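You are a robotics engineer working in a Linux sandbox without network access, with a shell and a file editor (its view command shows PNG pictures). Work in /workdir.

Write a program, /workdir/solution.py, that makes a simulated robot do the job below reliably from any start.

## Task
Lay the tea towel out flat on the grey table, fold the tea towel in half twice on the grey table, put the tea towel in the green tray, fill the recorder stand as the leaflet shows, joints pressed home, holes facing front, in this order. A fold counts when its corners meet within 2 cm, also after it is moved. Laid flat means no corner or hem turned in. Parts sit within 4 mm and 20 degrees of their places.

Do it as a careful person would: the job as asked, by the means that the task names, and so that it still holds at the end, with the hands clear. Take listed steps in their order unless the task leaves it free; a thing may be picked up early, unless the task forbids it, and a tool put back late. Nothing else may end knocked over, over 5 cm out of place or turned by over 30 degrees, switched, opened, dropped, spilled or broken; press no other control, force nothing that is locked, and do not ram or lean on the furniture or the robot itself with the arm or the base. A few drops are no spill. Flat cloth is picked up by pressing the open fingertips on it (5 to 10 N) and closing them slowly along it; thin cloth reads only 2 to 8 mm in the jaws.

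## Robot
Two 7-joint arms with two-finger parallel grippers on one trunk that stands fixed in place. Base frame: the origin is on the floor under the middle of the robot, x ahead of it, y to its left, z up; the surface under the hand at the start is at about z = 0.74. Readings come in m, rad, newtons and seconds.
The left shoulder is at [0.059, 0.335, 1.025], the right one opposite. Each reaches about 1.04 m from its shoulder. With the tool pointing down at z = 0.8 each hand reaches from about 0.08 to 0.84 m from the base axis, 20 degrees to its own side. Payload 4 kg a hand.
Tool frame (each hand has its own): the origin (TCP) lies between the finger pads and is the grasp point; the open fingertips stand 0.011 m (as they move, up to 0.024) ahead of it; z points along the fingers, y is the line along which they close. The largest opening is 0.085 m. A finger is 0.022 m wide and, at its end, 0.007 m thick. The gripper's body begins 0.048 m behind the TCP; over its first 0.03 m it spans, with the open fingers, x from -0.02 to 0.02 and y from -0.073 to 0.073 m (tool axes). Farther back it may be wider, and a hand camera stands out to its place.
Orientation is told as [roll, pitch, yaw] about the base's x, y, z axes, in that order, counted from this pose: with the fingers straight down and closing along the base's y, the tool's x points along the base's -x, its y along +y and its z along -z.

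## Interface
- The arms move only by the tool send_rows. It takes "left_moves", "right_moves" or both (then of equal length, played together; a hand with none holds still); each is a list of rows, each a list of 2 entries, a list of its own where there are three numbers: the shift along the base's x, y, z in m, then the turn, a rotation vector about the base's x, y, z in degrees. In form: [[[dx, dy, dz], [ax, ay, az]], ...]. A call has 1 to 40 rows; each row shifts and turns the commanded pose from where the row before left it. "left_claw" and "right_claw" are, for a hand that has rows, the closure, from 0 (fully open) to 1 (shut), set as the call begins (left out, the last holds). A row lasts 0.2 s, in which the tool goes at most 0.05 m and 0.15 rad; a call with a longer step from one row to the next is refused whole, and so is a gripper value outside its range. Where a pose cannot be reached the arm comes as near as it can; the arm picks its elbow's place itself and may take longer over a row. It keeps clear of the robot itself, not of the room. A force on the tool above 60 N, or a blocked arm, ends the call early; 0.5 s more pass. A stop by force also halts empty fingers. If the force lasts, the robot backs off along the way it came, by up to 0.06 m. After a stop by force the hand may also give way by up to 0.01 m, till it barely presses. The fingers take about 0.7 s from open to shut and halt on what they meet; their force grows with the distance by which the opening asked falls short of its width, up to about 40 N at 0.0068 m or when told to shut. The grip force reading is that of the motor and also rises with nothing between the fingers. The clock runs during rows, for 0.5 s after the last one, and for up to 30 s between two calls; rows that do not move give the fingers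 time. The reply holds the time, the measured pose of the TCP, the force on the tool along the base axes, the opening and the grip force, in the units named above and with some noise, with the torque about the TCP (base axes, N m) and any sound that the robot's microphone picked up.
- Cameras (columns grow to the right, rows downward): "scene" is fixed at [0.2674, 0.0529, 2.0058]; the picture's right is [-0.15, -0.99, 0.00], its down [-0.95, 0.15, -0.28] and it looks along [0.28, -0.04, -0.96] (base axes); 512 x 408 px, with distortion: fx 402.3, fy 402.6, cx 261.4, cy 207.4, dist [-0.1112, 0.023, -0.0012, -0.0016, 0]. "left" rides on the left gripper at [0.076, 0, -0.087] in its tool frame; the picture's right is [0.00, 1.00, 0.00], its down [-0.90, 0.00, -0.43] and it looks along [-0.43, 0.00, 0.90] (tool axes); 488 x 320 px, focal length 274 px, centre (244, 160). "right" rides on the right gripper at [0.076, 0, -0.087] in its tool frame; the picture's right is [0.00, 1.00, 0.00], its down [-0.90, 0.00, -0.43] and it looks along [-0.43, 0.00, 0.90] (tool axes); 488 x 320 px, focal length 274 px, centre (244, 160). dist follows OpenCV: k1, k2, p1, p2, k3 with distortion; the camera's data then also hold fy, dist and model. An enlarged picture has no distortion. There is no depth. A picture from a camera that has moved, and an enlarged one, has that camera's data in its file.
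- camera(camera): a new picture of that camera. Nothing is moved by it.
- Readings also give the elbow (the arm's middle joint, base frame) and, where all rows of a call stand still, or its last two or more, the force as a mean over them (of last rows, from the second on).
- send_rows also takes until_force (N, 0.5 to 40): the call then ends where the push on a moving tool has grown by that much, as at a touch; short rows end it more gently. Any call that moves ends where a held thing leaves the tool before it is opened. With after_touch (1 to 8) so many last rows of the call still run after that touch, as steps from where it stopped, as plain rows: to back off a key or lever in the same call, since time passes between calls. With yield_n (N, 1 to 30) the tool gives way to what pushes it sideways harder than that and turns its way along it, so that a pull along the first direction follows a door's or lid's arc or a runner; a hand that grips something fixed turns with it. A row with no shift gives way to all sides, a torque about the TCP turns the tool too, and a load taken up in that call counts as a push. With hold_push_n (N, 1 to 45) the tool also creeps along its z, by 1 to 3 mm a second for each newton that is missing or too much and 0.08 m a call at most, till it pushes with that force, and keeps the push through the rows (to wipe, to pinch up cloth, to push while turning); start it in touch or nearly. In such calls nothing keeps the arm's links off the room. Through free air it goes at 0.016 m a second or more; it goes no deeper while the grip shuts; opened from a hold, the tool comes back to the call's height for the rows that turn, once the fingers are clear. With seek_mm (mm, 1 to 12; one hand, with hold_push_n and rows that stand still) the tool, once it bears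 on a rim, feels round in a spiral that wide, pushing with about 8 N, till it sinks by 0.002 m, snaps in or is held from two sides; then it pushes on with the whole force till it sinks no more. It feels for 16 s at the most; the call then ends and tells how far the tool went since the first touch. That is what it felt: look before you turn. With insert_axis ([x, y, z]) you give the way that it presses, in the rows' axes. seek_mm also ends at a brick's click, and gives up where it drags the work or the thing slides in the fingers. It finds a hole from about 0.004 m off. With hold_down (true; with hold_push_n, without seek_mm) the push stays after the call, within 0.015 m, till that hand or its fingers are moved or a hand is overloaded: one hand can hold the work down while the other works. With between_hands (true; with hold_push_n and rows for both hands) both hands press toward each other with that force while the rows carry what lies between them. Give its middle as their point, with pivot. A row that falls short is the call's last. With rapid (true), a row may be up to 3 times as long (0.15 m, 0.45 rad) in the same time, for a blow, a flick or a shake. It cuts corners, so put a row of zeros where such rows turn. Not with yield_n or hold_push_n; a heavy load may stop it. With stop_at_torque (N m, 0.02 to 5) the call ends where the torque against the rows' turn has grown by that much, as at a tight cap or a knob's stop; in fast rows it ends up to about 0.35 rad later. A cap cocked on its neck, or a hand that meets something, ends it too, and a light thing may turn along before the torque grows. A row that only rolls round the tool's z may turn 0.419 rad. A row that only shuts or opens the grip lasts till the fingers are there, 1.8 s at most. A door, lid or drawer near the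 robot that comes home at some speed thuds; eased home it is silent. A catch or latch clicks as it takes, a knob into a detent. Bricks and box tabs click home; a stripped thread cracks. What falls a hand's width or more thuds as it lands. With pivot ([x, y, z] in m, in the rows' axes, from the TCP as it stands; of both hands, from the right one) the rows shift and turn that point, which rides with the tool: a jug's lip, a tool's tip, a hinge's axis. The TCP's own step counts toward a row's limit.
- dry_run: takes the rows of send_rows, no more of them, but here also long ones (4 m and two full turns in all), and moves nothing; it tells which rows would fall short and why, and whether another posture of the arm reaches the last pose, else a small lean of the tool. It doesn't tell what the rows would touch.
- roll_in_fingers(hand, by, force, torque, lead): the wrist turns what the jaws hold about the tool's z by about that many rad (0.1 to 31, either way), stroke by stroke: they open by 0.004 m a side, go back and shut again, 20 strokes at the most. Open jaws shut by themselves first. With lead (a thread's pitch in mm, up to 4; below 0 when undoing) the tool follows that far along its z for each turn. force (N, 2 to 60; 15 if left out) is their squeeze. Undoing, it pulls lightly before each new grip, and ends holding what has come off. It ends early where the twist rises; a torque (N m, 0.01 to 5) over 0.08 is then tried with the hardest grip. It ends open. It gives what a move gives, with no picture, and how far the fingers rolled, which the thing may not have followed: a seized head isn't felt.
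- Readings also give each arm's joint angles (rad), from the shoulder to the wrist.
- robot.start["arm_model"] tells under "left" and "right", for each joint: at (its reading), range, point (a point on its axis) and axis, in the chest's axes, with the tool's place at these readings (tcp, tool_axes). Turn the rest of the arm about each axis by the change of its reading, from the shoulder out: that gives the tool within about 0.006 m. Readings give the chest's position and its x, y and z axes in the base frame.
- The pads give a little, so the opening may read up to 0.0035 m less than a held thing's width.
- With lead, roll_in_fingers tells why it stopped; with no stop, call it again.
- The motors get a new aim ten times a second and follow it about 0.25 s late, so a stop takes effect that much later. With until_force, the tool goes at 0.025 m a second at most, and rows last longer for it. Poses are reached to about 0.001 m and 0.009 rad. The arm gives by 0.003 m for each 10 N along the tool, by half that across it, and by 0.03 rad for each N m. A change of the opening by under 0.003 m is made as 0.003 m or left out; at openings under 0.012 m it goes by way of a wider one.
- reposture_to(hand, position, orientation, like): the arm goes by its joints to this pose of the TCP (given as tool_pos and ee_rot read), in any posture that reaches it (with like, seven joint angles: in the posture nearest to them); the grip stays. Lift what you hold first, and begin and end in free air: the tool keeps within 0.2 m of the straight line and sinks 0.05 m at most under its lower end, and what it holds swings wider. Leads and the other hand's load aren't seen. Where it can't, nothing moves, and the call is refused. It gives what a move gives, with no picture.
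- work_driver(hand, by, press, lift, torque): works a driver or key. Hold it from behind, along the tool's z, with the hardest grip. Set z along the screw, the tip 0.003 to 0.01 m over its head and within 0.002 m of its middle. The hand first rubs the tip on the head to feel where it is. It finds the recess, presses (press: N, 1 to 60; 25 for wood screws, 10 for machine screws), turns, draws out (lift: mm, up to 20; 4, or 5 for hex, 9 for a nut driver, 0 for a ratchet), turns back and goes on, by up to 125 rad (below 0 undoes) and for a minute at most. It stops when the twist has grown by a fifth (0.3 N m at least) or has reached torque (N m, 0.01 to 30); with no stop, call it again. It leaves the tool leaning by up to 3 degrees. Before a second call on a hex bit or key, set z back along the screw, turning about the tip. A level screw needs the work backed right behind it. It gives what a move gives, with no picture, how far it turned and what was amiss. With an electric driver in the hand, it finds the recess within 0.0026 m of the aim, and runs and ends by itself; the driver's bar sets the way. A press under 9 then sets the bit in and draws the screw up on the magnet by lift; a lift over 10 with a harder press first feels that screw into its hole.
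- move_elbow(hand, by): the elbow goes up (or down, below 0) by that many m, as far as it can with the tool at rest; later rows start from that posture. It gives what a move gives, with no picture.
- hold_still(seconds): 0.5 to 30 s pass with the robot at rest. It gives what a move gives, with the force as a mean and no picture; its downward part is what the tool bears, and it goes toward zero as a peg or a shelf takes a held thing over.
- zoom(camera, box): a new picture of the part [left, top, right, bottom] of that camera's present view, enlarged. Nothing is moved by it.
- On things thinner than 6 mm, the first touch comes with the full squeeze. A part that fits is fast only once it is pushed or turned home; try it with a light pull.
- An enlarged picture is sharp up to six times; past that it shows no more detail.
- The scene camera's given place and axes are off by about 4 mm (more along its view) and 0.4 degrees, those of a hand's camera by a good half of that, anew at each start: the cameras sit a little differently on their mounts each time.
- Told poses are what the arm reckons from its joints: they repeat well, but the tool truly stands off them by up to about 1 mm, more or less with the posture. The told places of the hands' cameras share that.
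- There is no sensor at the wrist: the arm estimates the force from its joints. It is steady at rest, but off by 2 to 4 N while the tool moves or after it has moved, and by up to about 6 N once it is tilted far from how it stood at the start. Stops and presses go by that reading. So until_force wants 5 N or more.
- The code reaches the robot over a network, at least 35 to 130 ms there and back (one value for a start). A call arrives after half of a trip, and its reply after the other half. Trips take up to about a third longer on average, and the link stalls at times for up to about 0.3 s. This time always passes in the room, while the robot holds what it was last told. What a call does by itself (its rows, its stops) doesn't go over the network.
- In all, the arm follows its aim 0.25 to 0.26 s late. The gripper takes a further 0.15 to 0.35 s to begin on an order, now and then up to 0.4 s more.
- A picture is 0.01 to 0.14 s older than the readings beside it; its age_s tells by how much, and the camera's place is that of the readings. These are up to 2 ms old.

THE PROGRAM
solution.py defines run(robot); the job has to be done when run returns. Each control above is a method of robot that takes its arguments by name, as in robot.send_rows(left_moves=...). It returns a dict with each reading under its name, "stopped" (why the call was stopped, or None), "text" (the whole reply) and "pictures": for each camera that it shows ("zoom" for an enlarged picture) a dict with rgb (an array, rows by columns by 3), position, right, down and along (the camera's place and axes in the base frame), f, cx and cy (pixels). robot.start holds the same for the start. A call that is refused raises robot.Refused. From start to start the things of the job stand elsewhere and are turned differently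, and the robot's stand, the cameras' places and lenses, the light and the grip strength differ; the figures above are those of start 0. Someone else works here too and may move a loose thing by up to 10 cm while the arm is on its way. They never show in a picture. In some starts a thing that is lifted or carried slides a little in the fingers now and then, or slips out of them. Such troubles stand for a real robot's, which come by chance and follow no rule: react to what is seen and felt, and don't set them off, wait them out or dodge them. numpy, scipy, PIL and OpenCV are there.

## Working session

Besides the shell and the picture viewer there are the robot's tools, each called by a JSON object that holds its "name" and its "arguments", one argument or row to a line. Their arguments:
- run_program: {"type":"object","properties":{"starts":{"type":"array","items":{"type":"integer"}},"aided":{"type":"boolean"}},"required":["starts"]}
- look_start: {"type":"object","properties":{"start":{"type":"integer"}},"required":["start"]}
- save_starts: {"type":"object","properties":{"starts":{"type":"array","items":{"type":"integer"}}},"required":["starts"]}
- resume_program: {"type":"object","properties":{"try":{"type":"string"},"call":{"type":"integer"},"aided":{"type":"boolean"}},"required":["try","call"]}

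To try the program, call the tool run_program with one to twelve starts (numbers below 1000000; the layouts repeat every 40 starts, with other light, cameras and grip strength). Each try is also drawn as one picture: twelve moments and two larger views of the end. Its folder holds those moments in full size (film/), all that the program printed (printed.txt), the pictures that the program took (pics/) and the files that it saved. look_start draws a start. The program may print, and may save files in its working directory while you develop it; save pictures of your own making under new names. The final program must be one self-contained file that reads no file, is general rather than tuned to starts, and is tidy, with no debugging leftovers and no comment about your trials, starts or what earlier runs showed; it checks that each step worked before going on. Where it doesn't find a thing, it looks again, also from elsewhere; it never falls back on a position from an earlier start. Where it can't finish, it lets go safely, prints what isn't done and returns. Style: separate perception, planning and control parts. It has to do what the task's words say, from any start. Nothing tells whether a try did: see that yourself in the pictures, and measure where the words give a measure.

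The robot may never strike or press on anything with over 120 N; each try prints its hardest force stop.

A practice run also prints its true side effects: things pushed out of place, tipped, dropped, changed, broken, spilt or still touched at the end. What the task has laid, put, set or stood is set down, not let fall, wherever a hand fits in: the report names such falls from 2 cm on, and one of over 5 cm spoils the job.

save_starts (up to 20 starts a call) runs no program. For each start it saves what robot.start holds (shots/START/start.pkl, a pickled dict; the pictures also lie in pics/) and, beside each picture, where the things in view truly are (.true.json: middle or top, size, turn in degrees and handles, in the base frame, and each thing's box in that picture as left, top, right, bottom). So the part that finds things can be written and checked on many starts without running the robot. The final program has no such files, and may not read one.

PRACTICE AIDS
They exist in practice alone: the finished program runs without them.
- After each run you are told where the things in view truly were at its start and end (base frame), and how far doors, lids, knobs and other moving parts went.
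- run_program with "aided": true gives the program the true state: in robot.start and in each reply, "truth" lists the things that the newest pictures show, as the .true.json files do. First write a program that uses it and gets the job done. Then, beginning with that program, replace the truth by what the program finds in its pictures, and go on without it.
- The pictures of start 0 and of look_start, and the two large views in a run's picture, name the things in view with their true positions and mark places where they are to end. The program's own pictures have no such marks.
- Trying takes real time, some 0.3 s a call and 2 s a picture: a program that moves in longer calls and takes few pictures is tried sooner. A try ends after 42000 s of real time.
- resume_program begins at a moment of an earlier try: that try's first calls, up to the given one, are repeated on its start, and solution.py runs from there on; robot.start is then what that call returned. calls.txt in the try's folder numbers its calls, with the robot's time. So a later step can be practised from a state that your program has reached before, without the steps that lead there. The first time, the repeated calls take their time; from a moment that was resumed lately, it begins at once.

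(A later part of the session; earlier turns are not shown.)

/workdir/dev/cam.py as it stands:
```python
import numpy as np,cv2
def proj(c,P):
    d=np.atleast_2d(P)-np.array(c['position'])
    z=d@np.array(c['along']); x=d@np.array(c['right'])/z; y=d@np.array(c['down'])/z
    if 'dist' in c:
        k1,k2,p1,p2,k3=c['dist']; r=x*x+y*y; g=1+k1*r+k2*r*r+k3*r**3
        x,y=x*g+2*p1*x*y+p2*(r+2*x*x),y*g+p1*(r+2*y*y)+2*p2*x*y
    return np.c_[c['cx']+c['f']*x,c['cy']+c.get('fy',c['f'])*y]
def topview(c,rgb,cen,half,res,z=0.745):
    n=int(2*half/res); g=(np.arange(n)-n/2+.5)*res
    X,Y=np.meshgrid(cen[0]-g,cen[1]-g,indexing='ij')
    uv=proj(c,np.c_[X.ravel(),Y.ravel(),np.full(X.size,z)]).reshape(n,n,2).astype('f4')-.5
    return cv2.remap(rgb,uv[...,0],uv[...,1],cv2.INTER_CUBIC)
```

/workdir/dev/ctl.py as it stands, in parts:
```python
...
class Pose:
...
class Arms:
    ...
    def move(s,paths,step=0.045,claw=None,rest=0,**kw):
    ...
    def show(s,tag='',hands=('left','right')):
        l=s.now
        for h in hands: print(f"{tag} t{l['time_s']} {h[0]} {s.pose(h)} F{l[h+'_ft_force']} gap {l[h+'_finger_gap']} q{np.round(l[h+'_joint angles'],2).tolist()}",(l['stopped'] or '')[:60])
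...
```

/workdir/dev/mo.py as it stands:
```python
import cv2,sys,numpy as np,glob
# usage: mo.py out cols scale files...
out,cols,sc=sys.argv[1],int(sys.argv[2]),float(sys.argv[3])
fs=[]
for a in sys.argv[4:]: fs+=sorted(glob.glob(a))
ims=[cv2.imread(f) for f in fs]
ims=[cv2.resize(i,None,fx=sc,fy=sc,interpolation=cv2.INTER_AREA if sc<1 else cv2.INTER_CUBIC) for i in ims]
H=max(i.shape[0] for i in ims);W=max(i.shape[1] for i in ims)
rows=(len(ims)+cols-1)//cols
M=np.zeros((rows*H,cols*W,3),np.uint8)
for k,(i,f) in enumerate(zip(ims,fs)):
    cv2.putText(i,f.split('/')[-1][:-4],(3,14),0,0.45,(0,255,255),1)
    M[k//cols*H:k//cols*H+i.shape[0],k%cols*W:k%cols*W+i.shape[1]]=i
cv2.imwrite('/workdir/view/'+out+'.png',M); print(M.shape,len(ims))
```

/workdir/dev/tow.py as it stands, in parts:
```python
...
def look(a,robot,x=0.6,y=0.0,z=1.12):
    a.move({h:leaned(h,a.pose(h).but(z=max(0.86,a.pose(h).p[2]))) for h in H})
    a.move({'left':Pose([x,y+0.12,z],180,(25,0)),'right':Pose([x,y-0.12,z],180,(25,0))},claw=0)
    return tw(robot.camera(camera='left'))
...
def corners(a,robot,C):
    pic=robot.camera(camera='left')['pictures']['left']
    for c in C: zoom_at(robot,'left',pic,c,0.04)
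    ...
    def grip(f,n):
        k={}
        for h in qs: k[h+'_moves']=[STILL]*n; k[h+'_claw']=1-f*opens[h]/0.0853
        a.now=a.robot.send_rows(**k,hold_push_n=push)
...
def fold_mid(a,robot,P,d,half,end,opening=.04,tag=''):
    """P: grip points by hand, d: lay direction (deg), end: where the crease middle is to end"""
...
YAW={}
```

{"name": "resume_program", "arguments": {
  "try": "runs/009_start1",
  "call": 40,
  "aided": true
}}

```text
start 1: the program ran to its end; ended at 144 s after 45 calls; force stops 0; side effects: none; picture: runs/013_start1/film.png
truly, at the start (base frame, m): tea towel middle [0.645, -0.029, 0.756], its own corners [[0.527, -0.063, 0.772], [0.603, -0.026, 0.741], [0.762, -0.101, 0.758], [0.63, 0.097, 0.741]], 29% lying open; grey table top [0.724, -0.016, 0.74], turned -88.0 degrees; towel tray top [0.657, 0.32, 0.744], turned -91.0 degrees; recorder stand middle [0.624, -0.255, 0.765], turned -87.0 degrees; cleaning rod middle [0.773, -0.402, 0.855], turned -81.0 degrees; cream foot joint middle [0.571, -0.372, 0.781], turned -81.0 degrees; red foot joint middle [0.518, -0.449, 0.781], turned -81.0 degrees; blue foot joint middle [0.508, -0.382, 0.781], turned -81.0 degrees; cream middle joint middle [0.645, -0.429, 0.835], turned -81.0 degrees; cream head joint middle [0.697, -0.352, 0.811], turned -81.0 degrees; red middle joint middle [0.708, -0.419, 0.835], turned -81.0 degrees; red head joint middle [0.634, -0.362, 0.811], turned -81.0 degrees; blue middle joint middle [0.761, -0.342, 0.835], turned -81.0 degrees; blue head joint middle [0.582, -0.439, 0.811], turned -81.0 degrees; drying board middle [0.64, -0.395, 0.759], turned -81.0 degrees; green tray middle [0.657, 0.32, 0.755], turned -91.0 degrees
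truly, at the end (base frame, m): tea towel middle [0.597, 0.115, 0.743], its own corners [[0.513, 0.252, 0.741], [0.514, -0.032, 0.741], [0.512, -0.027, 0.746], [0.514, 0.263, 0.755]], 49% lying open; grey table top [0.724, -0.016, 0.74], turned -88.0 degrees; towel tray top [0.658, 0.44, 0.744], turned -90.0 degrees; recorder stand middle [0.624, -0.255, 0.765], turned -87.0 degrees; cleaning rod middle [0.773, -0.402, 0.855], turned -81.0 degrees; cream foot joint middle [0.571, -0.372, 0.781], turned -81.0 degrees; red foot joint middle [0.518, -0.449, 0.781], turned -81.0 degrees; blue foot joint middle [0.508, -0.382, 0.781], turned -81.0 degrees; cream middle joint middle [0.645, -0.429, 0.835], turned -81.0 degrees; cream head joint middle [0.697, -0.352, 0.811], turned -81.0 degrees; red middle joint middle [0.708, -0.419, 0.835], turned -81.0 degrees; red head joint middle [0.634, -0.362, 0.811], turned -81.0 degrees; blue middle joint middle [0.761, -0.342, 0.835], turned -81.0 degrees; blue head joint middle [0.582, -0.439, 0.811], turned -81.0 degrees; leaflet middle [0.936, -0.244, 0.873], turned -93.0 degrees
```

```bash
cd /workdir; d=$(ls -d runs/* | tail -1); cat $d/log.txt; tail -1 $d/calls.txt; python3 dev/mo.py a 4 0.7 $(ls $d/pics/*.png | tail -10 )
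```

```text
   towel [[0.79, 0.177, 0.741], [0.809, -0.116, 0.741], [0.438, -0.111, 0.749], [0.474, 0.141, 0.748]] 0.81 0.771 
push t75.7 l [0.767 0.151 0.764] y135 l[ 4. -3.] F[0.1, -0.1, 5.8] g0.04 | r [ 0.787 -0.088  0.765] y225 l[8. 9.] F[-0.5, -0.4, 5.8] g0.0405 
shut t83.2 l [0.768 0.148 0.766] y135 l[ 4. -4.] F[1.0, -1.5, 7.5] g0.0015 | r [ 0.786 -0.084  0.767] y225 l[9. 9.] F[-0.5, 1.6, 7.2] g0.0024 
up t87.3 l [0.378 0.248 1.152] y135 l[-0.  0.] F[1.3, 0.6, 0.5] g0.0015 | r [0.38 0.03 1.15] y225 l[-1. -0.] F[0.3, -0.9, -0.2] g0.0024 
w0.112 t89.0 l [0.38  0.252 1.16 ] y135 l[-0.  0.] F[1.2, -0.7, -0.3] g0.0015 | r [0.38  0.027 1.159] y225 l[ 0. -0.] F[0.8, 1.0, -0.9] g0.0024 
w0.116 t90.0 l [0.38  0.256 1.16 ] y135 l[0. 0.] F[1.0, -2.3, 0.5] g0.0015 | r [0.38  0.025 1.16 ] y225 l[0. 0.] F[1.9, 2.5, 0.4] g0.0024 
w0.120 t91.0 l [0.38  0.259 1.16 ] y135 l[ 0. -0.] F[-0.1, -4.9, 1.2] g0.002 | r [0.379 0.022 1.16 ] y225 l[0. 0.] F[1.0, 5.4, -0.5] g0.0024 
   towel [[0.382, 0.271, 1.123], [0.382, 0.005, 1.122], [0.358, -0.025, 0.803], [0.334, 0.262, 0.808]] 0.12 1.148 
laid t96.8 l [0.82  0.259 0.77 ] y135 l[ 10. -10.] F[0.0, -1.5, 0.3] g0.0015 | r [0.82  0.02  0.771] y225 l[19. 19.] F[-1.0, -0.6, -1.0] g0.0024 
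down t98.0 l [0.821 0.258 0.769] y135 l[ 10. -10.] F[-1.1, -0.7, 4.1] g0.0015 
spread t100.3 l [0.837 0.273 0.765] y135 l[ 10. -10.] F[0.8, -1.4, 3.4] g0.044 
down t101.5 r [0.823 0.022 0.768] y225 l[19. 19.] F[-1.6, 0.1, 3.1] g0.0024 
spread t103.9 r [0.838 0.009 0.766] y225 l[19. 19.] F[-1.1, -0.1, 1.7] g0.0435 
   towel [[0.826, 0.281, 0.741], [0.865, -0.011, 0.741], [0.473, -0.02, 0.741], [0.477, 0.271, 0.754]] 0.98 0.757 
push t117.9 l [0.653 0.261 0.764] y90 l[0. 0.] F[-1.1, -0.2, 6.9] g0.0407 | r [ 0.668 -0.     0.764] y270 l[0. 0.] F[-2.2, -2.4, 4.0] g0.0405 
shut t125.5 l [0.654 0.26  0.766] y90 l[0. 0.] F[-1.0, 1.2, 7.2] g0.0024 | r [0.669 0.001 0.766] y270 l[0. 0.] F[-1.1, 0.0, 7.2] g0.0028 
up t130.6 l [0.441 0.25  0.98 ] y90 l[-0.  0.] F[0.1, 0.5, 0.5] g0.0024 | r [ 0.456 -0.011  0.978] y270 l[-0.  0.] F[-0.1, -0.3, -0.4] g0.0028 
   towel [[0.453, 0.259, 0.76], [0.464, -0.032, 0.775], [0.463, -0.017, 0.775], [0.415, 0.268, 0.804]] 0.09 0.972 
laid t135.6 l [0.671 0.251 0.772] y90 l[ 0. -0.] F[-0.5, 0.2, 0.4] g0.0028 | r [ 0.687 -0.01   0.771] y270 l[ 0. -0.] F[-0.8, 0.2, -0.3] g0.0028 
   towel [[0.513, 0.252, 0.741], [0.514, -0.033, 0.741], [0.512, -0.028, 0.746], [0.515, 0.263, 0.755]] 0.48 0.764 
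   towel [[0.513, 0.252, 0.741], [0.514, -0.032, 0.741], [0.512, -0.027, 0.746], [0.514, 0.263, 0.755]] 0.49 0.757 
85 143.5 s zoom
(858, 1432, 3) 10
```

View /workdir/view/a.png

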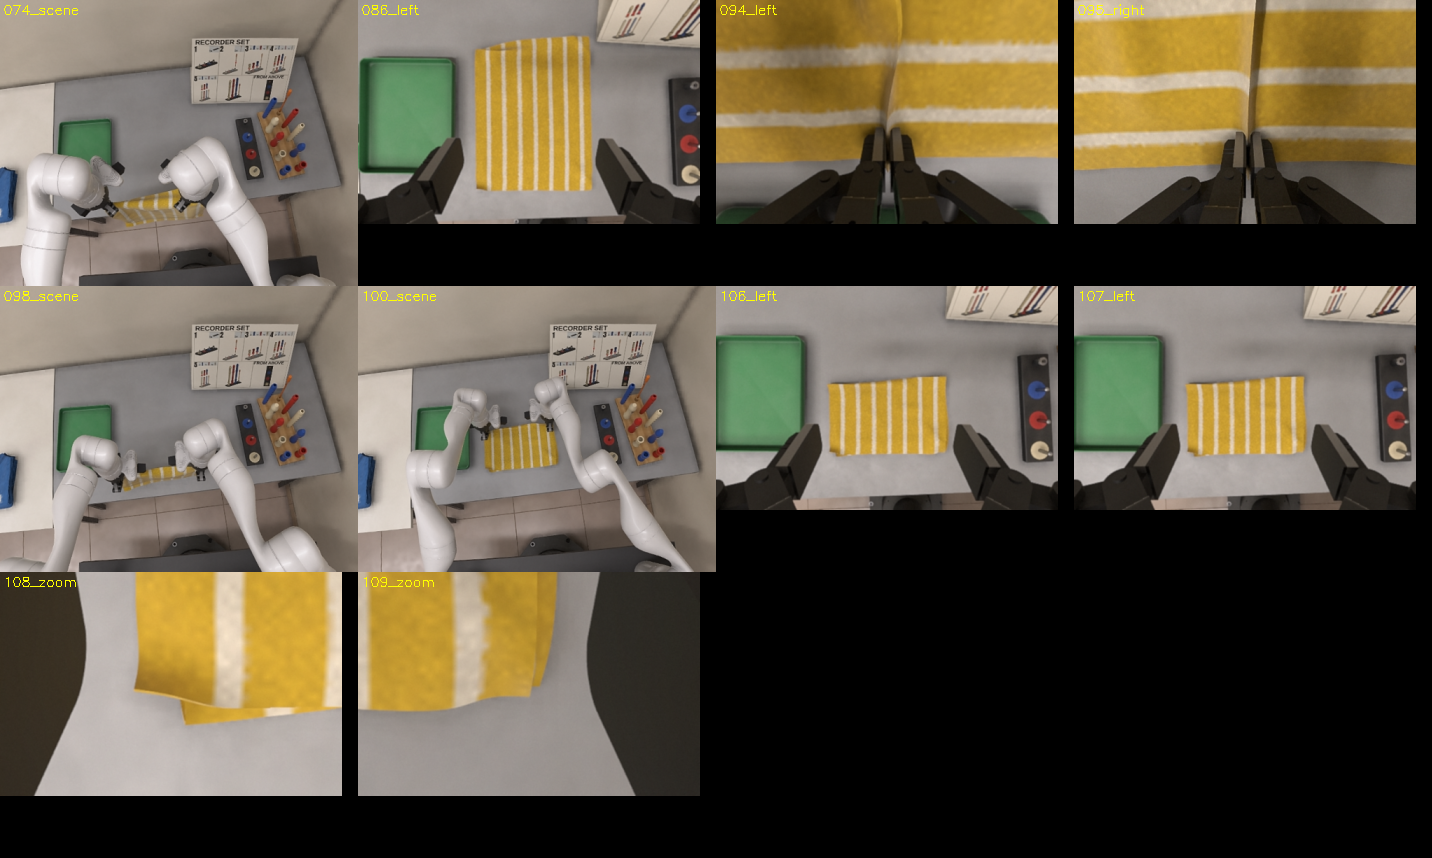

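```bash
cd /workdir && cat dev/ctl.py && cat dev/tow.py && cat solution.py
```

```text
import numpy as np, cv2, time
from scipy.spatial.transform import Rotation
UP=np.array([0.,0.,1.]); DOWN_AXES=np.diag([-1.,1.,-1.]); STILL=[[0,0,0],[0,0,0]]
def heading(deg): return np.array([np.cos(np.radians(deg)),np.sin(np.radians(deg))])
def bearing(v): return float(np.degrees(np.arctan2(v[1],v[0])))
def wrap(deg,half=180.): return (deg+half)%(2*half)-half
def unit(v): return np.asarray(v,float)/(np.linalg.norm(v)+1e-12)
def lean_matrix(lean): return Rotation.from_rotvec([lean[1],-lean[0],0],degrees=True).as_matrix()
class Pose:
    def __init__(s,p,yaw=180.,lean=(0,0)): s.p=np.array(p,float); s.yaw=float(yaw); s.lean=np.array(lean,float)
    @property
    def R(s): return lean_matrix(s.lean)@Rotation.from_euler('z',s.yaw,degrees=True).as_matrix()@DOWN_AXES
    @staticmethod
    def of(p,R,near):
        z=R[:,2]; lean=unit(z[:2])*np.degrees(np.arccos(np.clip(-z[2],-1,1)))
        M=lean_matrix(lean).T@R@DOWN_AXES
        return Pose(p,near+wrap(bearing(M[:,0])-near),lean)
    def but(s,p=None,yaw=None,lean=None,z=None,by=(0,0,0)):
        q=Pose(s.p if p is None else p,s.yaw if yaw is None else yaw,s.lean if lean is None else lean)
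        if z is not None: q.p[2]=z
        q.p=q.p+by
        return q
    def toward(s,o,t): return Pose(s.p+t*(o.p-s.p),s.yaw+t*(o.yaw-s.yaw),s.lean+t*(o.lean-s.lean))
    def __repr__(s): return f'{np.round(s.p,4)} yaw {s.yaw:.1f} lean {np.round(s.lean,1)}'
class Arms:
    def __init__(s,robot): s.robot=robot; s.now=robot.start
    def pose(s,h):
        R=Rotation.from_euler('xyz',s.now[h+'_ee_rot']).as_matrix()@DOWN_AXES
        j7=np.degrees(s.now[h+'_joint angles'][6])
        return Pose.of(s.now[h+'_tool_pos'],R,180+(-j7 if h=='left' else j7))
    def gap(s,h): return s.now[h+'_finger_gap']
    def force(s,h): return np.array(s.now[h+'_ft_force'])
    def rows(s,paths,step,turn=8.):
        rows={h:[] for h in paths}; at={h:s.pose(h) for h in paths}
        for leg in zip(*paths.values()):
            leg=dict(zip(paths,leg))
            n=max(1,*(int(np.ceil(max(np.linalg.norm(q.p-at[h].p)/step,(abs(q.yaw-at[h].yaw)+np.linalg.norm(q.lean-at[h].lean))/turn))) for h,q in leg.items()))
            for h,q in leg.items():
                way=[at[h].toward(q,k/n) for k in range(n+1)]
                rows[h]+=[[(b.p-a.p).tolist(),Rotation.from_matrix(b.R@a.R.T).as_rotvec(degrees=True).tolist()] for a,b in zip(way,way[1:])]
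                at[h]=q
        return rows
    def move(s,paths,step=0.045,claw=None,rest=0,**kw):
        paths={h:(v if isinstance(v,list) else [v]) for h,v in paths.items()}
        rows={h:r+[STILL]*rest for h,r in s.rows(paths,step).items()}
        n=len(next(iter(rows.values())))
        for k in range(0,n,40):
            a={h+'_moves':r[k:k+40] for h,r in rows.items()}
            if claw is not None: a.update({h+'_claw':claw for h in rows})
            s.now=s.robot.send_rows(**a,**kw)
            if s.now['stopped']: break
        return s.now['stopped']
    def grip(s,hands,claw,n=1,**kw):
        a={}
        for h in hands: a[h+'_moves']=[STILL]*n; a[h+'_claw']=claw
        s.now=s.robot.send_rows(**a,**kw)
    def show(s,tag='',hands=('left','right')):
        l=s.now
        for h in hands: print(f"{tag} t{l['time_s']} {h[0]} {s.pose(h)} F{l[h+'_ft_force']} gap {l[h+'_finger_gap']} q{np.round(l[h+'_joint angles'],2).tolist()}",(l['stopped'] or '')[:60])
def truth(r): return {t['name']:t for t in r.get('truth',[])}
def tw(r):
    t=truth(r).get('tea towel')
    if t: print('   towel',t['own_corners'],t['lies_open'],t['top_z'],{k:v for k,v in t.items() if k not in('name','centre','corners','own_corners','lies_open','top_z')})
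    return t
SHOULDER={'left':np.array([0.06,0.335,1.025]),'right':np.array([0.06,-0.335,1.025])}
UPPER,FORE,HAND=0.421,0.314,0.31
def in_reach(h,q,far=0.71,bend=108.):
    z=q.R[:,2]; w=q.p-HAND*z-SHOULDER[h]; d=np.linalg.norm(w)
    if d>far or d<0.27: return False
    u=w/d; up=unit(UP-u[2]*u); a=(UPPER**2-FORE**2+d*d)/(2*d)
    fore=unit(w-(a*u+np.sqrt(max(UPPER**2-a*a,0))*up))
    return np.degrees(np.arccos(fore@z))<bend
def leaned(h,q,way=None,least=0):
    way=unit((q.p-SHOULDER[h])[:2]) if way is None else way
    for k in np.arange(least,80,1.):
        if in_reach(h,q.but(lean=way*k)): break
    return q.but(lean=way*k)
LOG=open('log.txt','a') if __import__('os').path.exists('.link') else None
def log(*a): print(*a,file=LOG,flush=True)
def _show(s,tag='',hands=('left','right')):
    l=s.now
    log(f"{tag} t{l['time_s']} "+' | '.join(f"{h[0]} {np.round(s.pose(h).p,3)} y{s.pose(h).yaw:.0f} l{np.round(s.pose(h).lean)} F{l[h+'_ft_force']} g{l[h+'_finger_gap']}" for h in hands),(l['stopped'] or '')[:40])
Arms.show=_show
def tw(r):
    t=truth(r).get('tea towel')
    if t: log('   towel',t['own_corners'],t['lies_open'],t['top_z'],{k:v for k,v in t.items() if k not in('name','centre','corners','own_corners','lies_open','top_z')} or '')
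    return t
from ctl import *
H=('left','right')
def corner_pose(h,c,inward,inset=0.018,z=0.768,near=180):
    p=np.array(c[:2])+inset*heading(inward); yaw=near+wrap(inward-90-near,90)
    return side_lean(h,Pose([*p,z],yaw))
def side_lean(h,q):
    way=heading(q.yaw); way=way*np.sign(way@(q.p-SHOULDER[h])[:2])
    return leaned(h,q,way)
def pinch(a,qs,open_m=0.04,push=7):
    cl=1-open_m/0.0853
    a.move({h:[leaned(h,q.but(z=0.84)),q] for h,q in qs.items()},claw=cl,step=0.04); a.show('over',qs)
    a.grip(qs,cl,3,hold_push_n=push); a.show('push',qs)
    a.grip(qs,(1+cl)/2,1,hold_push_n=push)
    a.grip(qs,1.0,2,hold_push_n=push); a.show('shut',qs)
def zipw(ways): return {h:[q[h] for q in ways] for h in ways[0]}
def look(a,robot,x=0.6,y=0.0,z=1.12):
    a.move({h:leaned(h,a.pose(h).but(z=max(0.86,a.pose(h).p[2]))) for h in H})
    a.move({'left':Pose([x,y+0.12,z],180,(25,0)),'right':Pose([x,y-0.12,z],180,(25,0))},claw=0)
    return tw(robot.camera(camera='left'))
from cam import proj
def zoom_at(robot,h,pic,P,half):
    uv=proj(pic,P)[0]; r=pic['f']*half/((np.array(P)-pic['position'])@pic['along'])
    return robot.zoom(camera=h,box=[int(max(0,uv[0]-r*1.52)),int(max(0,uv[1]-r)),int(min(488,uv[0]+r*1.52)),int(min(320,uv[1]+r))])['pictures']['zoom']
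def corners(a,robot,C):
    pic=robot.camera(camera='left')['pictures']['left']
    for c in C: zoom_at(robot,'left',pic,c,0.04)
def wipe(a,h,c,inward,z,back=0.045,out=0.02):
    q=corner_pose(h,c,inward,back,z); e=corner_pose(h,c,inward,-out,z)
    a.move({h:[leaned(h,q.but(z=0.82)),q]},claw=1.0); a.show('w0',[h])
    a.move({h:e},step=0.008); a.show('w1',[h])
    a.move({h:leaned(h,e.but(z=0.82))})
def pinch2(a,qs,opens,push=7):
    def grip(f,n):
        k={}
        for h in qs: k[h+'_moves']=[STILL]*n; k[h+'_claw']=1-f*opens[h]/0.0853
        a.now=a.robot.send_rows(**k,hold_push_n=push)
    for h,q in qs.items(): a.move({h:[leaned(h,q.but(z=0.84)),q]},claw=1-opens[h]/0.0853,step=0.04)
    grip(1,3); a.show('push',qs); grip(.5,1); grip(0,2); a.show('shut',qs)
def unpinch(a,h,inward,opening,push=5):
    a.grip([h],1.0,3,hold_push_n=push); a.show('down',[h])
    for k in (1,2):
        a.move({h:a.pose(h).but(by=[*(-heading(inward)*opening/4),0])},claw=1-k/2*opening/0.0853,step=0.005,hold_push_n=push)
    a.show('spread',[h])
def both(x,y,w,z,yaw): return {h:leaned(h,Pose([x,y+s*w,z],yaw[h])) for h,s in (('left',1),('right',-1))}
def pair(mid,across,w,z,yaw): return {h:leaned(h,Pose([*(np.array(mid[:2])+s*w*np.array(across)),z],yaw[h])) for h,s in (('left',1),('right',-1))}
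def fold_mid(a,robot,P,d,half,end,opening=.04,tag=''):
    """P: grip points by hand, d: lay direction (deg), end: where the crease middle is to end"""
    qs={h:side_lean(h,Pose([*P[h][:2],0.769],YAW[h])) for h in H}
    pinch2(a,qs,{h:opening for h in H}); robot.camera(camera='left'); robot.camera(camera='right')
    v=(a.pose('left').p-a.pose('right').p)[:2]; w=np.linalg.norm(v)/2; v=unit(v); mid=(a.pose('left').p+a.pose('right').p)[:2]/2
    D=heading(d); yaw={h:qs[h].yaw for h in H}; top=0.764+half; s0=np.array(end)-D*(half+0.03)
    a.move(zipw([pair(mid,v,w,top+0.02,yaw),pair(s0,v,w,top+0.02,yaw)]),step=0.03,rest=2); a.show('up'); tw(robot.camera(camera='scene'))
    a.move(zipw([pair(s0,v,w,top-0.02,yaw),pair(s0+D*.04,v,w,top-0.045,yaw),pair(end-D*0.02,v,w,0.785,yaw),pair(end,v,w,0.772,yaw)]),step=0.02); a.show('laid')
    tw(robot.camera(camera='scene'))
    a.grip(H,0.6); a.move({h:leaned(h,a.pose(h).but(by=[*(D*.012),0.06])) for h in H},step=0.02)
YAW={}
import sys,os
sys.path.insert(0,'/workdir/dev')
from tow import *
def run(robot):
    a=Arms(robot)
    t=tw(robot.camera(camera='left')); C=np.array(t['own_corners'])
    q=Pose([0.657,0.32+0.11,0.85],180)
    a.move({'left':[q,q.but(z=0.775)]},claw=0.6); a.grip(['left'],1.0)
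    a.move({'left':a.pose('left').but(by=[0,0.12,0.002])},step=0.03)
    a.grip(['left'],0.6); a.move({'left':a.pose('left').but(z=0.9)})
    I={'left':225,'right':135}; O={'left':.04,'right':.04}
    qs={'left':corner_pose('left',C[0],225,0.035),'right':corner_pose('right',C[1],135,0.035)}
    pinch2(a,qs,O); yaw={h:qs[h].yaw for h in H}; x0,x1,y0=0.38,0.82,0.14
    a.move(zipw([{h:leaned(h,a.pose(h).but(z=0.85)) for h in H},both(x0,y0,0.105,1.16,yaw)]),step=0.04); a.show('up')
    w=0.108
    for k in range(6):
        w+=0.004
        a.move(both(x0,y0,w,1.16,yaw),rest=1); a.show('w%.3f'%w)
        if abs(a.force('left')[1]-a.force('right')[1])>5: break
    w-=0.003
    tw(robot.camera(camera='scene'))
    last=both(x1,y0,w,0.77,yaw); last={h:side_lean(h,last[h]) for h in H}
    a.move(zipw([both(x0,y0,w,1.12,yaw),both(x0+.06,y0,w,1.08,yaw),both(x1-0.04,y0,w,0.795,yaw),last]),step=0.025); a.show('laid')
    for h in H: unpinch(a,h,I[h],0.044)
    t=look(a,robot,0.64,0.02); C=np.array(t['own_corners'])
    L=(C[0]+C[3])/2; R=(C[1]+C[2])/2; v=unit(L-R)
    YAW.update(left=90,right=270)
    fold_mid(a,robot,{'left':L-v*.015,'right':R+v*.015},0,0.2,np.array([0.68,0.12]))
    t=look(a,robot,0.62,0.0); C=np.array(t['own_corners']); corners(a,robot,C[:2])
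```

```bash
cd /workdir && ls runs && cat dev/mo.py dev/mont.py dev/tru.py dev/cam.py dev/kin.py && tail -20 runs/013_start1/calls.txt
```

```text
002_start1
004_start1
005_start1
006_start1
007_start1
008_start1
008_start16
008_start7
009_start1
010_start1
011_start1
012_start1
013_start1
import cv2,sys,numpy as np,glob
# usage: mo.py out cols scale files...
out,cols,sc=sys.argv[1],int(sys.argv[2]),float(sys.argv[3])
fs=[]
for a in sys.argv[4:]: fs+=sorted(glob.glob(a))
ims=[cv2.imread(f) for f in fs]
ims=[cv2.resize(i,None,fx=sc,fy=sc,interpolation=cv2.INTER_AREA if sc<1 else cv2.INTER_CUBIC) for i in ims]
H=max(i.shape[0] for i in ims);W=max(i.shape[1] for i in ims)
rows=(len(ims)+cols-1)//cols
M=np.zeros((rows*H,cols*W,3),np.uint8)
for k,(i,f) in enumerate(zip(ims,fs)):
    cv2.putText(i,f.split('/')[-1][:-4],(3,14),0,0.45,(0,255,255),1)
    M[k//cols*H:k//cols*H+i.shape[0],k%cols*W:k%cols*W+i.shape[1]]=i
cv2.imwrite('/workdir/view/'+out+'.png',M); print(M.shape,len(ims))
import pickle,numpy as np,cv2,sys
def load(s): return pickle.load(open(f'/workdir/shots/{s}/start.pkl','rb'))
if __name__=='__main__':
  for b in range(0,40,12):
    ims=[]
    for s in range(b,b+12):
        if s<40:
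            im=load(s)['pictures']['scene']['rgb'].copy()
            cv2.putText(im,str(s),(5,25),0,0.8,(255,0,0),2)
        else: im=np.zeros_like(ims[0])
        ims.append(im)
    M=np.vstack([np.hstack(ims[i:i+4]) for i in range(0,12,4)])
    cv2.imwrite(f'/workdir/view/m{b}.png',M[:,:,::-1])
import json,numpy as np
def things(s):
    d={}
    for c in ['scene','left','right']:
        d.update({t['name']:t for t in json.load(open(f'/workdir/shots/{s%40}/pics/000_{c}.true.json'))['things']})
    return d
import numpy as np,cv2
def proj(c,P):
    d=np.atleast_2d(P)-np.array(c['position'])
    z=d@np.array(c['along']); x=d@np.array(c['right'])/z; y=d@np.array(c['down'])/z
    if 'dist' in c:
        k1,k2,p1,p2,k3=c['dist']; r=x*x+y*y; g=1+k1*r+k2*r*r+k3*r**3
        x,y=x*g+2*p1*x*y+p2*(r+2*x*x),y*g+p1*(r+2*y*y)+2*p2*x*y
    return np.c_[c['cx']+c['f']*x,c['cy']+c.get('fy',c['f'])*y]
def topview(c,rgb,cen,half,res,z=0.745):
    n=int(2*half/res); g=(np.arange(n)-n/2+.5)*res
    X,Y=np.meshgrid(cen[0]-g,cen[1]-g,indexing='ij')
    uv=proj(c,np.c_[X.ravel(),Y.ravel(),np.full(X.size,z)]).reshape(n,n,2).astype('f4')-.5
    return cv2.remap(rgb,uv[...,0],uv[...,1],cv2.INTER_CUBIC)
import numpy as np
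from scipy.spatial.transform import Rotation as Rot
def rotm(a,t):
    K=np.array([[0,-a[2],a[1]],[a[2],0,-a[0]],[-a[1],a[0],0]])
    return np.eye(3)+np.sin(t)*K+(1-np.cos(t))*K@K
class Kin:
    def __init__(s,start,h):
        m=start['arm_model'][h]; c=np.array(start['chest position']); A=np.array(start['chest axes']).T
        s.at=np.array(m['at']); s.lim=np.array(m['range'])
        s.pt=np.array(m['point'])@A.T+c; s.ax=np.array(m['axis'])@A.T; s.ax/=np.linalg.norm(s.ax,axis=1)[:,None]
        s.tcp=A@np.array(m['tcp'])+c; s.Rt=Rot.from_matrix(A@np.array(m['tool_axes']).T).as_matrix()
    def fk(s,q):
        R=np.eye(3);t=np.zeros(3);P=[];A=[]
        for i in range(7):
            P.append(R@s.pt[i]+t);A.append(R@s.ax[i])
            Ri=rotm(s.ax[i],q[i]-s.at[i]); t=t+R@(s.pt[i]-Ri@s.pt[i]); R=R@Ri
        return R@s.tcp+t,R@s.Rt,np.array(P),np.array(A)
66 108.0 s camera
67 112.0 s send_rows
68 116.8 s send_rows
69 117.9 s send_rows
70 119.7 s send_rows
71 125.5 s send_rows
72 125.6 s camera
73 125.6 s camera
74 130.6 s send_rows
75 130.6 s camera
76 135.6 s send_rows
77 135.6 s camera
78 137.0 s send_rows
79 138.6 s send_rows
80 139.6 s send_rows
81 143.2 s send_rows
82 143.2 s camera
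83 143.3 s camera
84 143.4 s zoom
85 143.5 s zoom
```

```bash
cd /workdir && ls runs/013_start1 runs/013_start1/pics runs/013_start1/film && cat runs/013_start1/log.txt | cut -c1-260
```

```text
runs/013_start1:
calls.txt
film
film.png
log.txt
pics
printed.txt
solution.py

runs/013_start1/film:
00_57s.png
01_62s.png
02_74s.png
03_83s.png
04_89s.png
05_97s.png
06_103s.png
07_120s.png
08_131s.png
09_131s.png
10_143s.png
11_144s.png

runs/013_start1/pics:
053_right.json
053_right.png
054_left.json
054_left.png
074_scene.json
074_scene.png
086_left.json
086_left.png
094_left.json
094_left.png
095_right.json
095_right.png
098_scene.json
098_scene.png
100_scene.json
100_scene.png
106_left.json
106_left.png
107_left.json
107_left.png
108_zoom.json
108_zoom.png
109_zoom.json
109_zoom.png
   towel [[0.79, 0.177, 0.741], [0.809, -0.116, 0.741], [0.438, -0.111, 0.749], [0.474, 0.141, 0.748]] 0.81 0.771 
push t75.7 l [0.767 0.151 0.764] y135 l[ 4. -3.] F[0.1, -0.1, 5.8] g0.04 | r [ 0.787 -0.088  0.765] y225 l[8. 9.] F[-0.5, -0.4, 5.8] g0.0405 
shut t83.2 l [0.768 0.148 0.766] y135 l[ 4. -4.] F[1.0, -1.5, 7.5] g0.0015 | r [ 0.786 -0.084  0.767] y225 l[9. 9.] F[-0.5, 1.6, 7.2] g0.0024 
up t87.3 l [0.378 0.248 1.152] y135 l[-0.  0.] F[1.3, 0.6, 0.5] g0.0015 | r [0.38 0.03 1.15] y225 l[-1. -0.] F[0.3, -0.9, -0.2] g0.0024 
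w0.112 t89.0 l [0.38  0.252 1.16 ] y135 l[-0.  0.] F[1.2, -0.7, -0.3] g0.0015 | r [0.38  0.027 1.159] y225 l[ 0. -0.] F[0.8, 1.0, -0.9] g0.0024 
w0.116 t90.0 l [0.38  0.256 1.16 ] y135 l[0. 0.] F[1.0, -2.3, 0.5] g0.0015 | r [0.38  0.025 1.16 ] y225 l[0. 0.] F[1.9, 2.5, 0.4] g0.0024 
w0.120 t91.0 l [0.38  0.259 1.16 ] y135 l[ 0. -0.] F[-0.1, -4.9, 1.2] g0.002 | r [0.379 0.022 1.16 ] y225 l[0. 0.] F[1.0, 5.4, -0.5] g0.0024 
   towel [[0.382, 0.271, 1.123], [0.382, 0.005, 1.122], [0.358, -0.025, 0.803], [0.334, 0.262, 0.808]] 0.12 1.148 
laid t96.8 l [0.82  0.259 0.77 ] y135 l[ 10. -10.] F[0.0, -1.5, 0.3] g0.0015 | r [0.82  0.02  0.771] y225 l[19. 19.] F[-1.0, -0.6, -1.0] g0.0024 
down t98.0 l [0.821 0.258 0.769] y135 l[ 10. -10.] F[-1.1, -0.7, 4.1] g0.0015 
spread t100.3 l [0.837 0.273 0.765] y135 l[ 10. -10.] F[0.8, -1.4, 3.4] g0.044 
down t101.5 r [0.823 0.022 0.768] y225 l[19. 19.] F[-1.6, 0.1, 3.1] g0.0024 
spread t103.9 r [0.838 0.009 0.766] y225 l[19. 19.] F[-1.1, -0.1, 1.7] g0.0435 
   towel [[0.826, 0.281, 0.741], [0.865, -0.011, 0.741], [0.473, -0.02, 0.741], [0.477, 0.271, 0.754]] 0.98 0.757 
push t117.9 l [0.653 0.261 0.764] y90 l[0. 0.] F[-1.1, -0.2, 6.9] g0.0407 | r [ 0.668 -0.     0.764] y270 l[0. 0.] F[-2.2, -2.4, 4.0] g0.0405 
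shut t125.5 l [0.654 0.26  0.766] y90 l[0. 0.] F[-1.0, 1.2, 7.2] g0.0024 | r [0.669 0.001 0.766] y270 l[0. 0.] F[-1.1, 0.0, 7.2] g0.0028 
up t130.6 l [0.441 0.25  0.98 ] y90 l[-0.  0.] F[0.1, 0.5, 0.5] g0.0024 | r [ 0.456 -0.011  0.978] y270 l[-0.  0.] F[-0.1, -0.3, -0.4] g0.0028 
   towel [[0.453, 0.259, 0.76], [0.464, -0.032, 0.775], [0.463, -0.017, 0.775], [0.415, 0.268, 0.804]] 0.09 0.972 
laid t135.6 l [0.671 0.251 0.772] y90 l[ 0. -0.] F[-0.5, 0.2, 0.4] g0.0028 | r [ 0.687 -0.01   0.771] y270 l[ 0. -0.] F[-0.8, 0.2, -0.3] g0.0028 
   towel [[0.513, 0.252, 0.741], [0.514, -0.033, 0.741], [0.512, -0.028, 0.746], [0.515, 0.263, 0.755]] 0.48 0.764 
   towel [[0.513, 0.252, 0.741], [0.514, -0.032, 0.741], [0.512, -0.027, 0.746], [0.514, 0.263, 0.755]] 0.49 0.757 
```

View /workdir/start0/pics/000_scene.png

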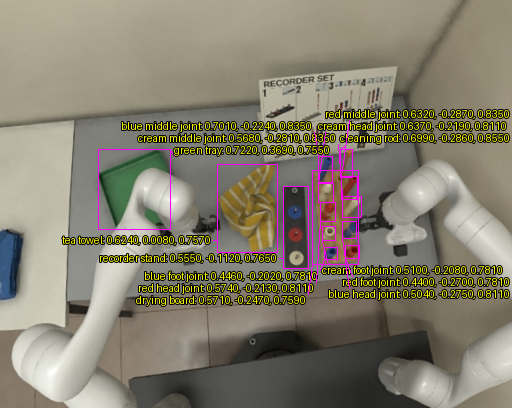

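```bash
cd /workdir && python dev/mo.py a 3 1 'runs/013_start1/pics/086_left.png' 'runs/013_start1/pics/094_left.png' 'runs/013_start1/pics/098_scene.png' 'runs/013_start1/pics/106_left.png' 'runs/013_start1/pics/108_zoom.png' 'runs/013_start1/pics/109_zoom.png'
```

```text
(816, 1536, 3) 6
```

View /workdir/view/a.png

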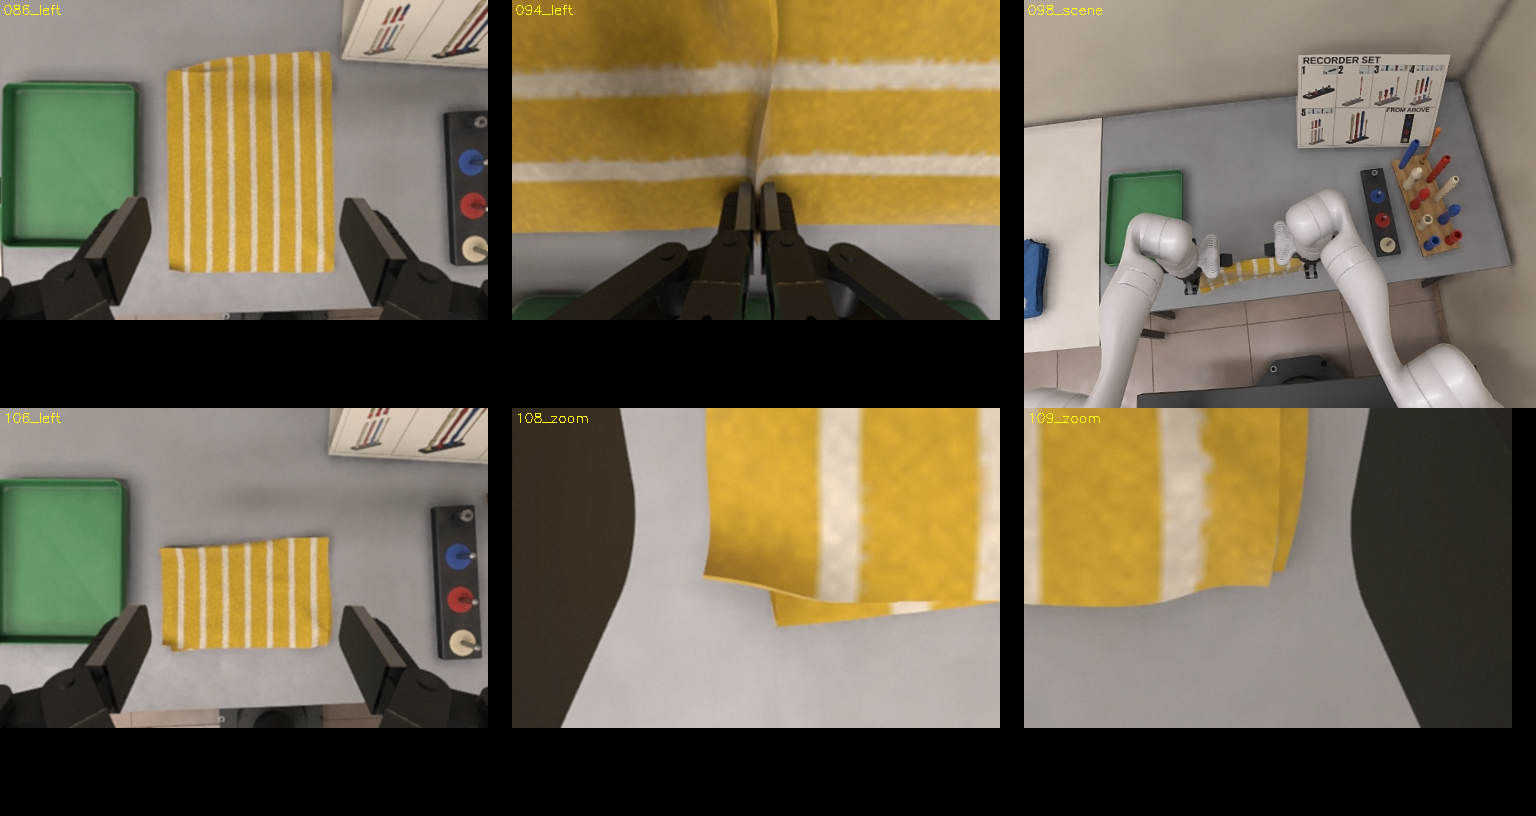

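```bash
cd /workdir && cat > solution.py <<'E'
import sys,os
sys.path.insert(0,'/workdir/dev')
from tow import *
def run(robot):
    a=Arms(robot); a.grip(H,0)
    YAW.update(left=180,right=360)
    a.move({'left':Pose([0.7,0.2,0.9],180,(15,0)),'right':Pose([0.45,-0.05,0.9],360)}); a.show('pre')
    fold_mid(a,robot,{'left':np.array([0.685,0.113]),'right':np.array([0.53,0.113])},90,0.145,np.array([0.6,0.16]))
    a.move({'left':Pose([0.7,0.25,0.9],180,(15,0)),'right':Pose([0.45,-0.05,0.9],270)}); a.show('pre')
    t=look(a,robot,0.62,0.0); C=np.array(t['own_corners']); corners(a,robot,C[:2])
E
```

```text
(no output)
```

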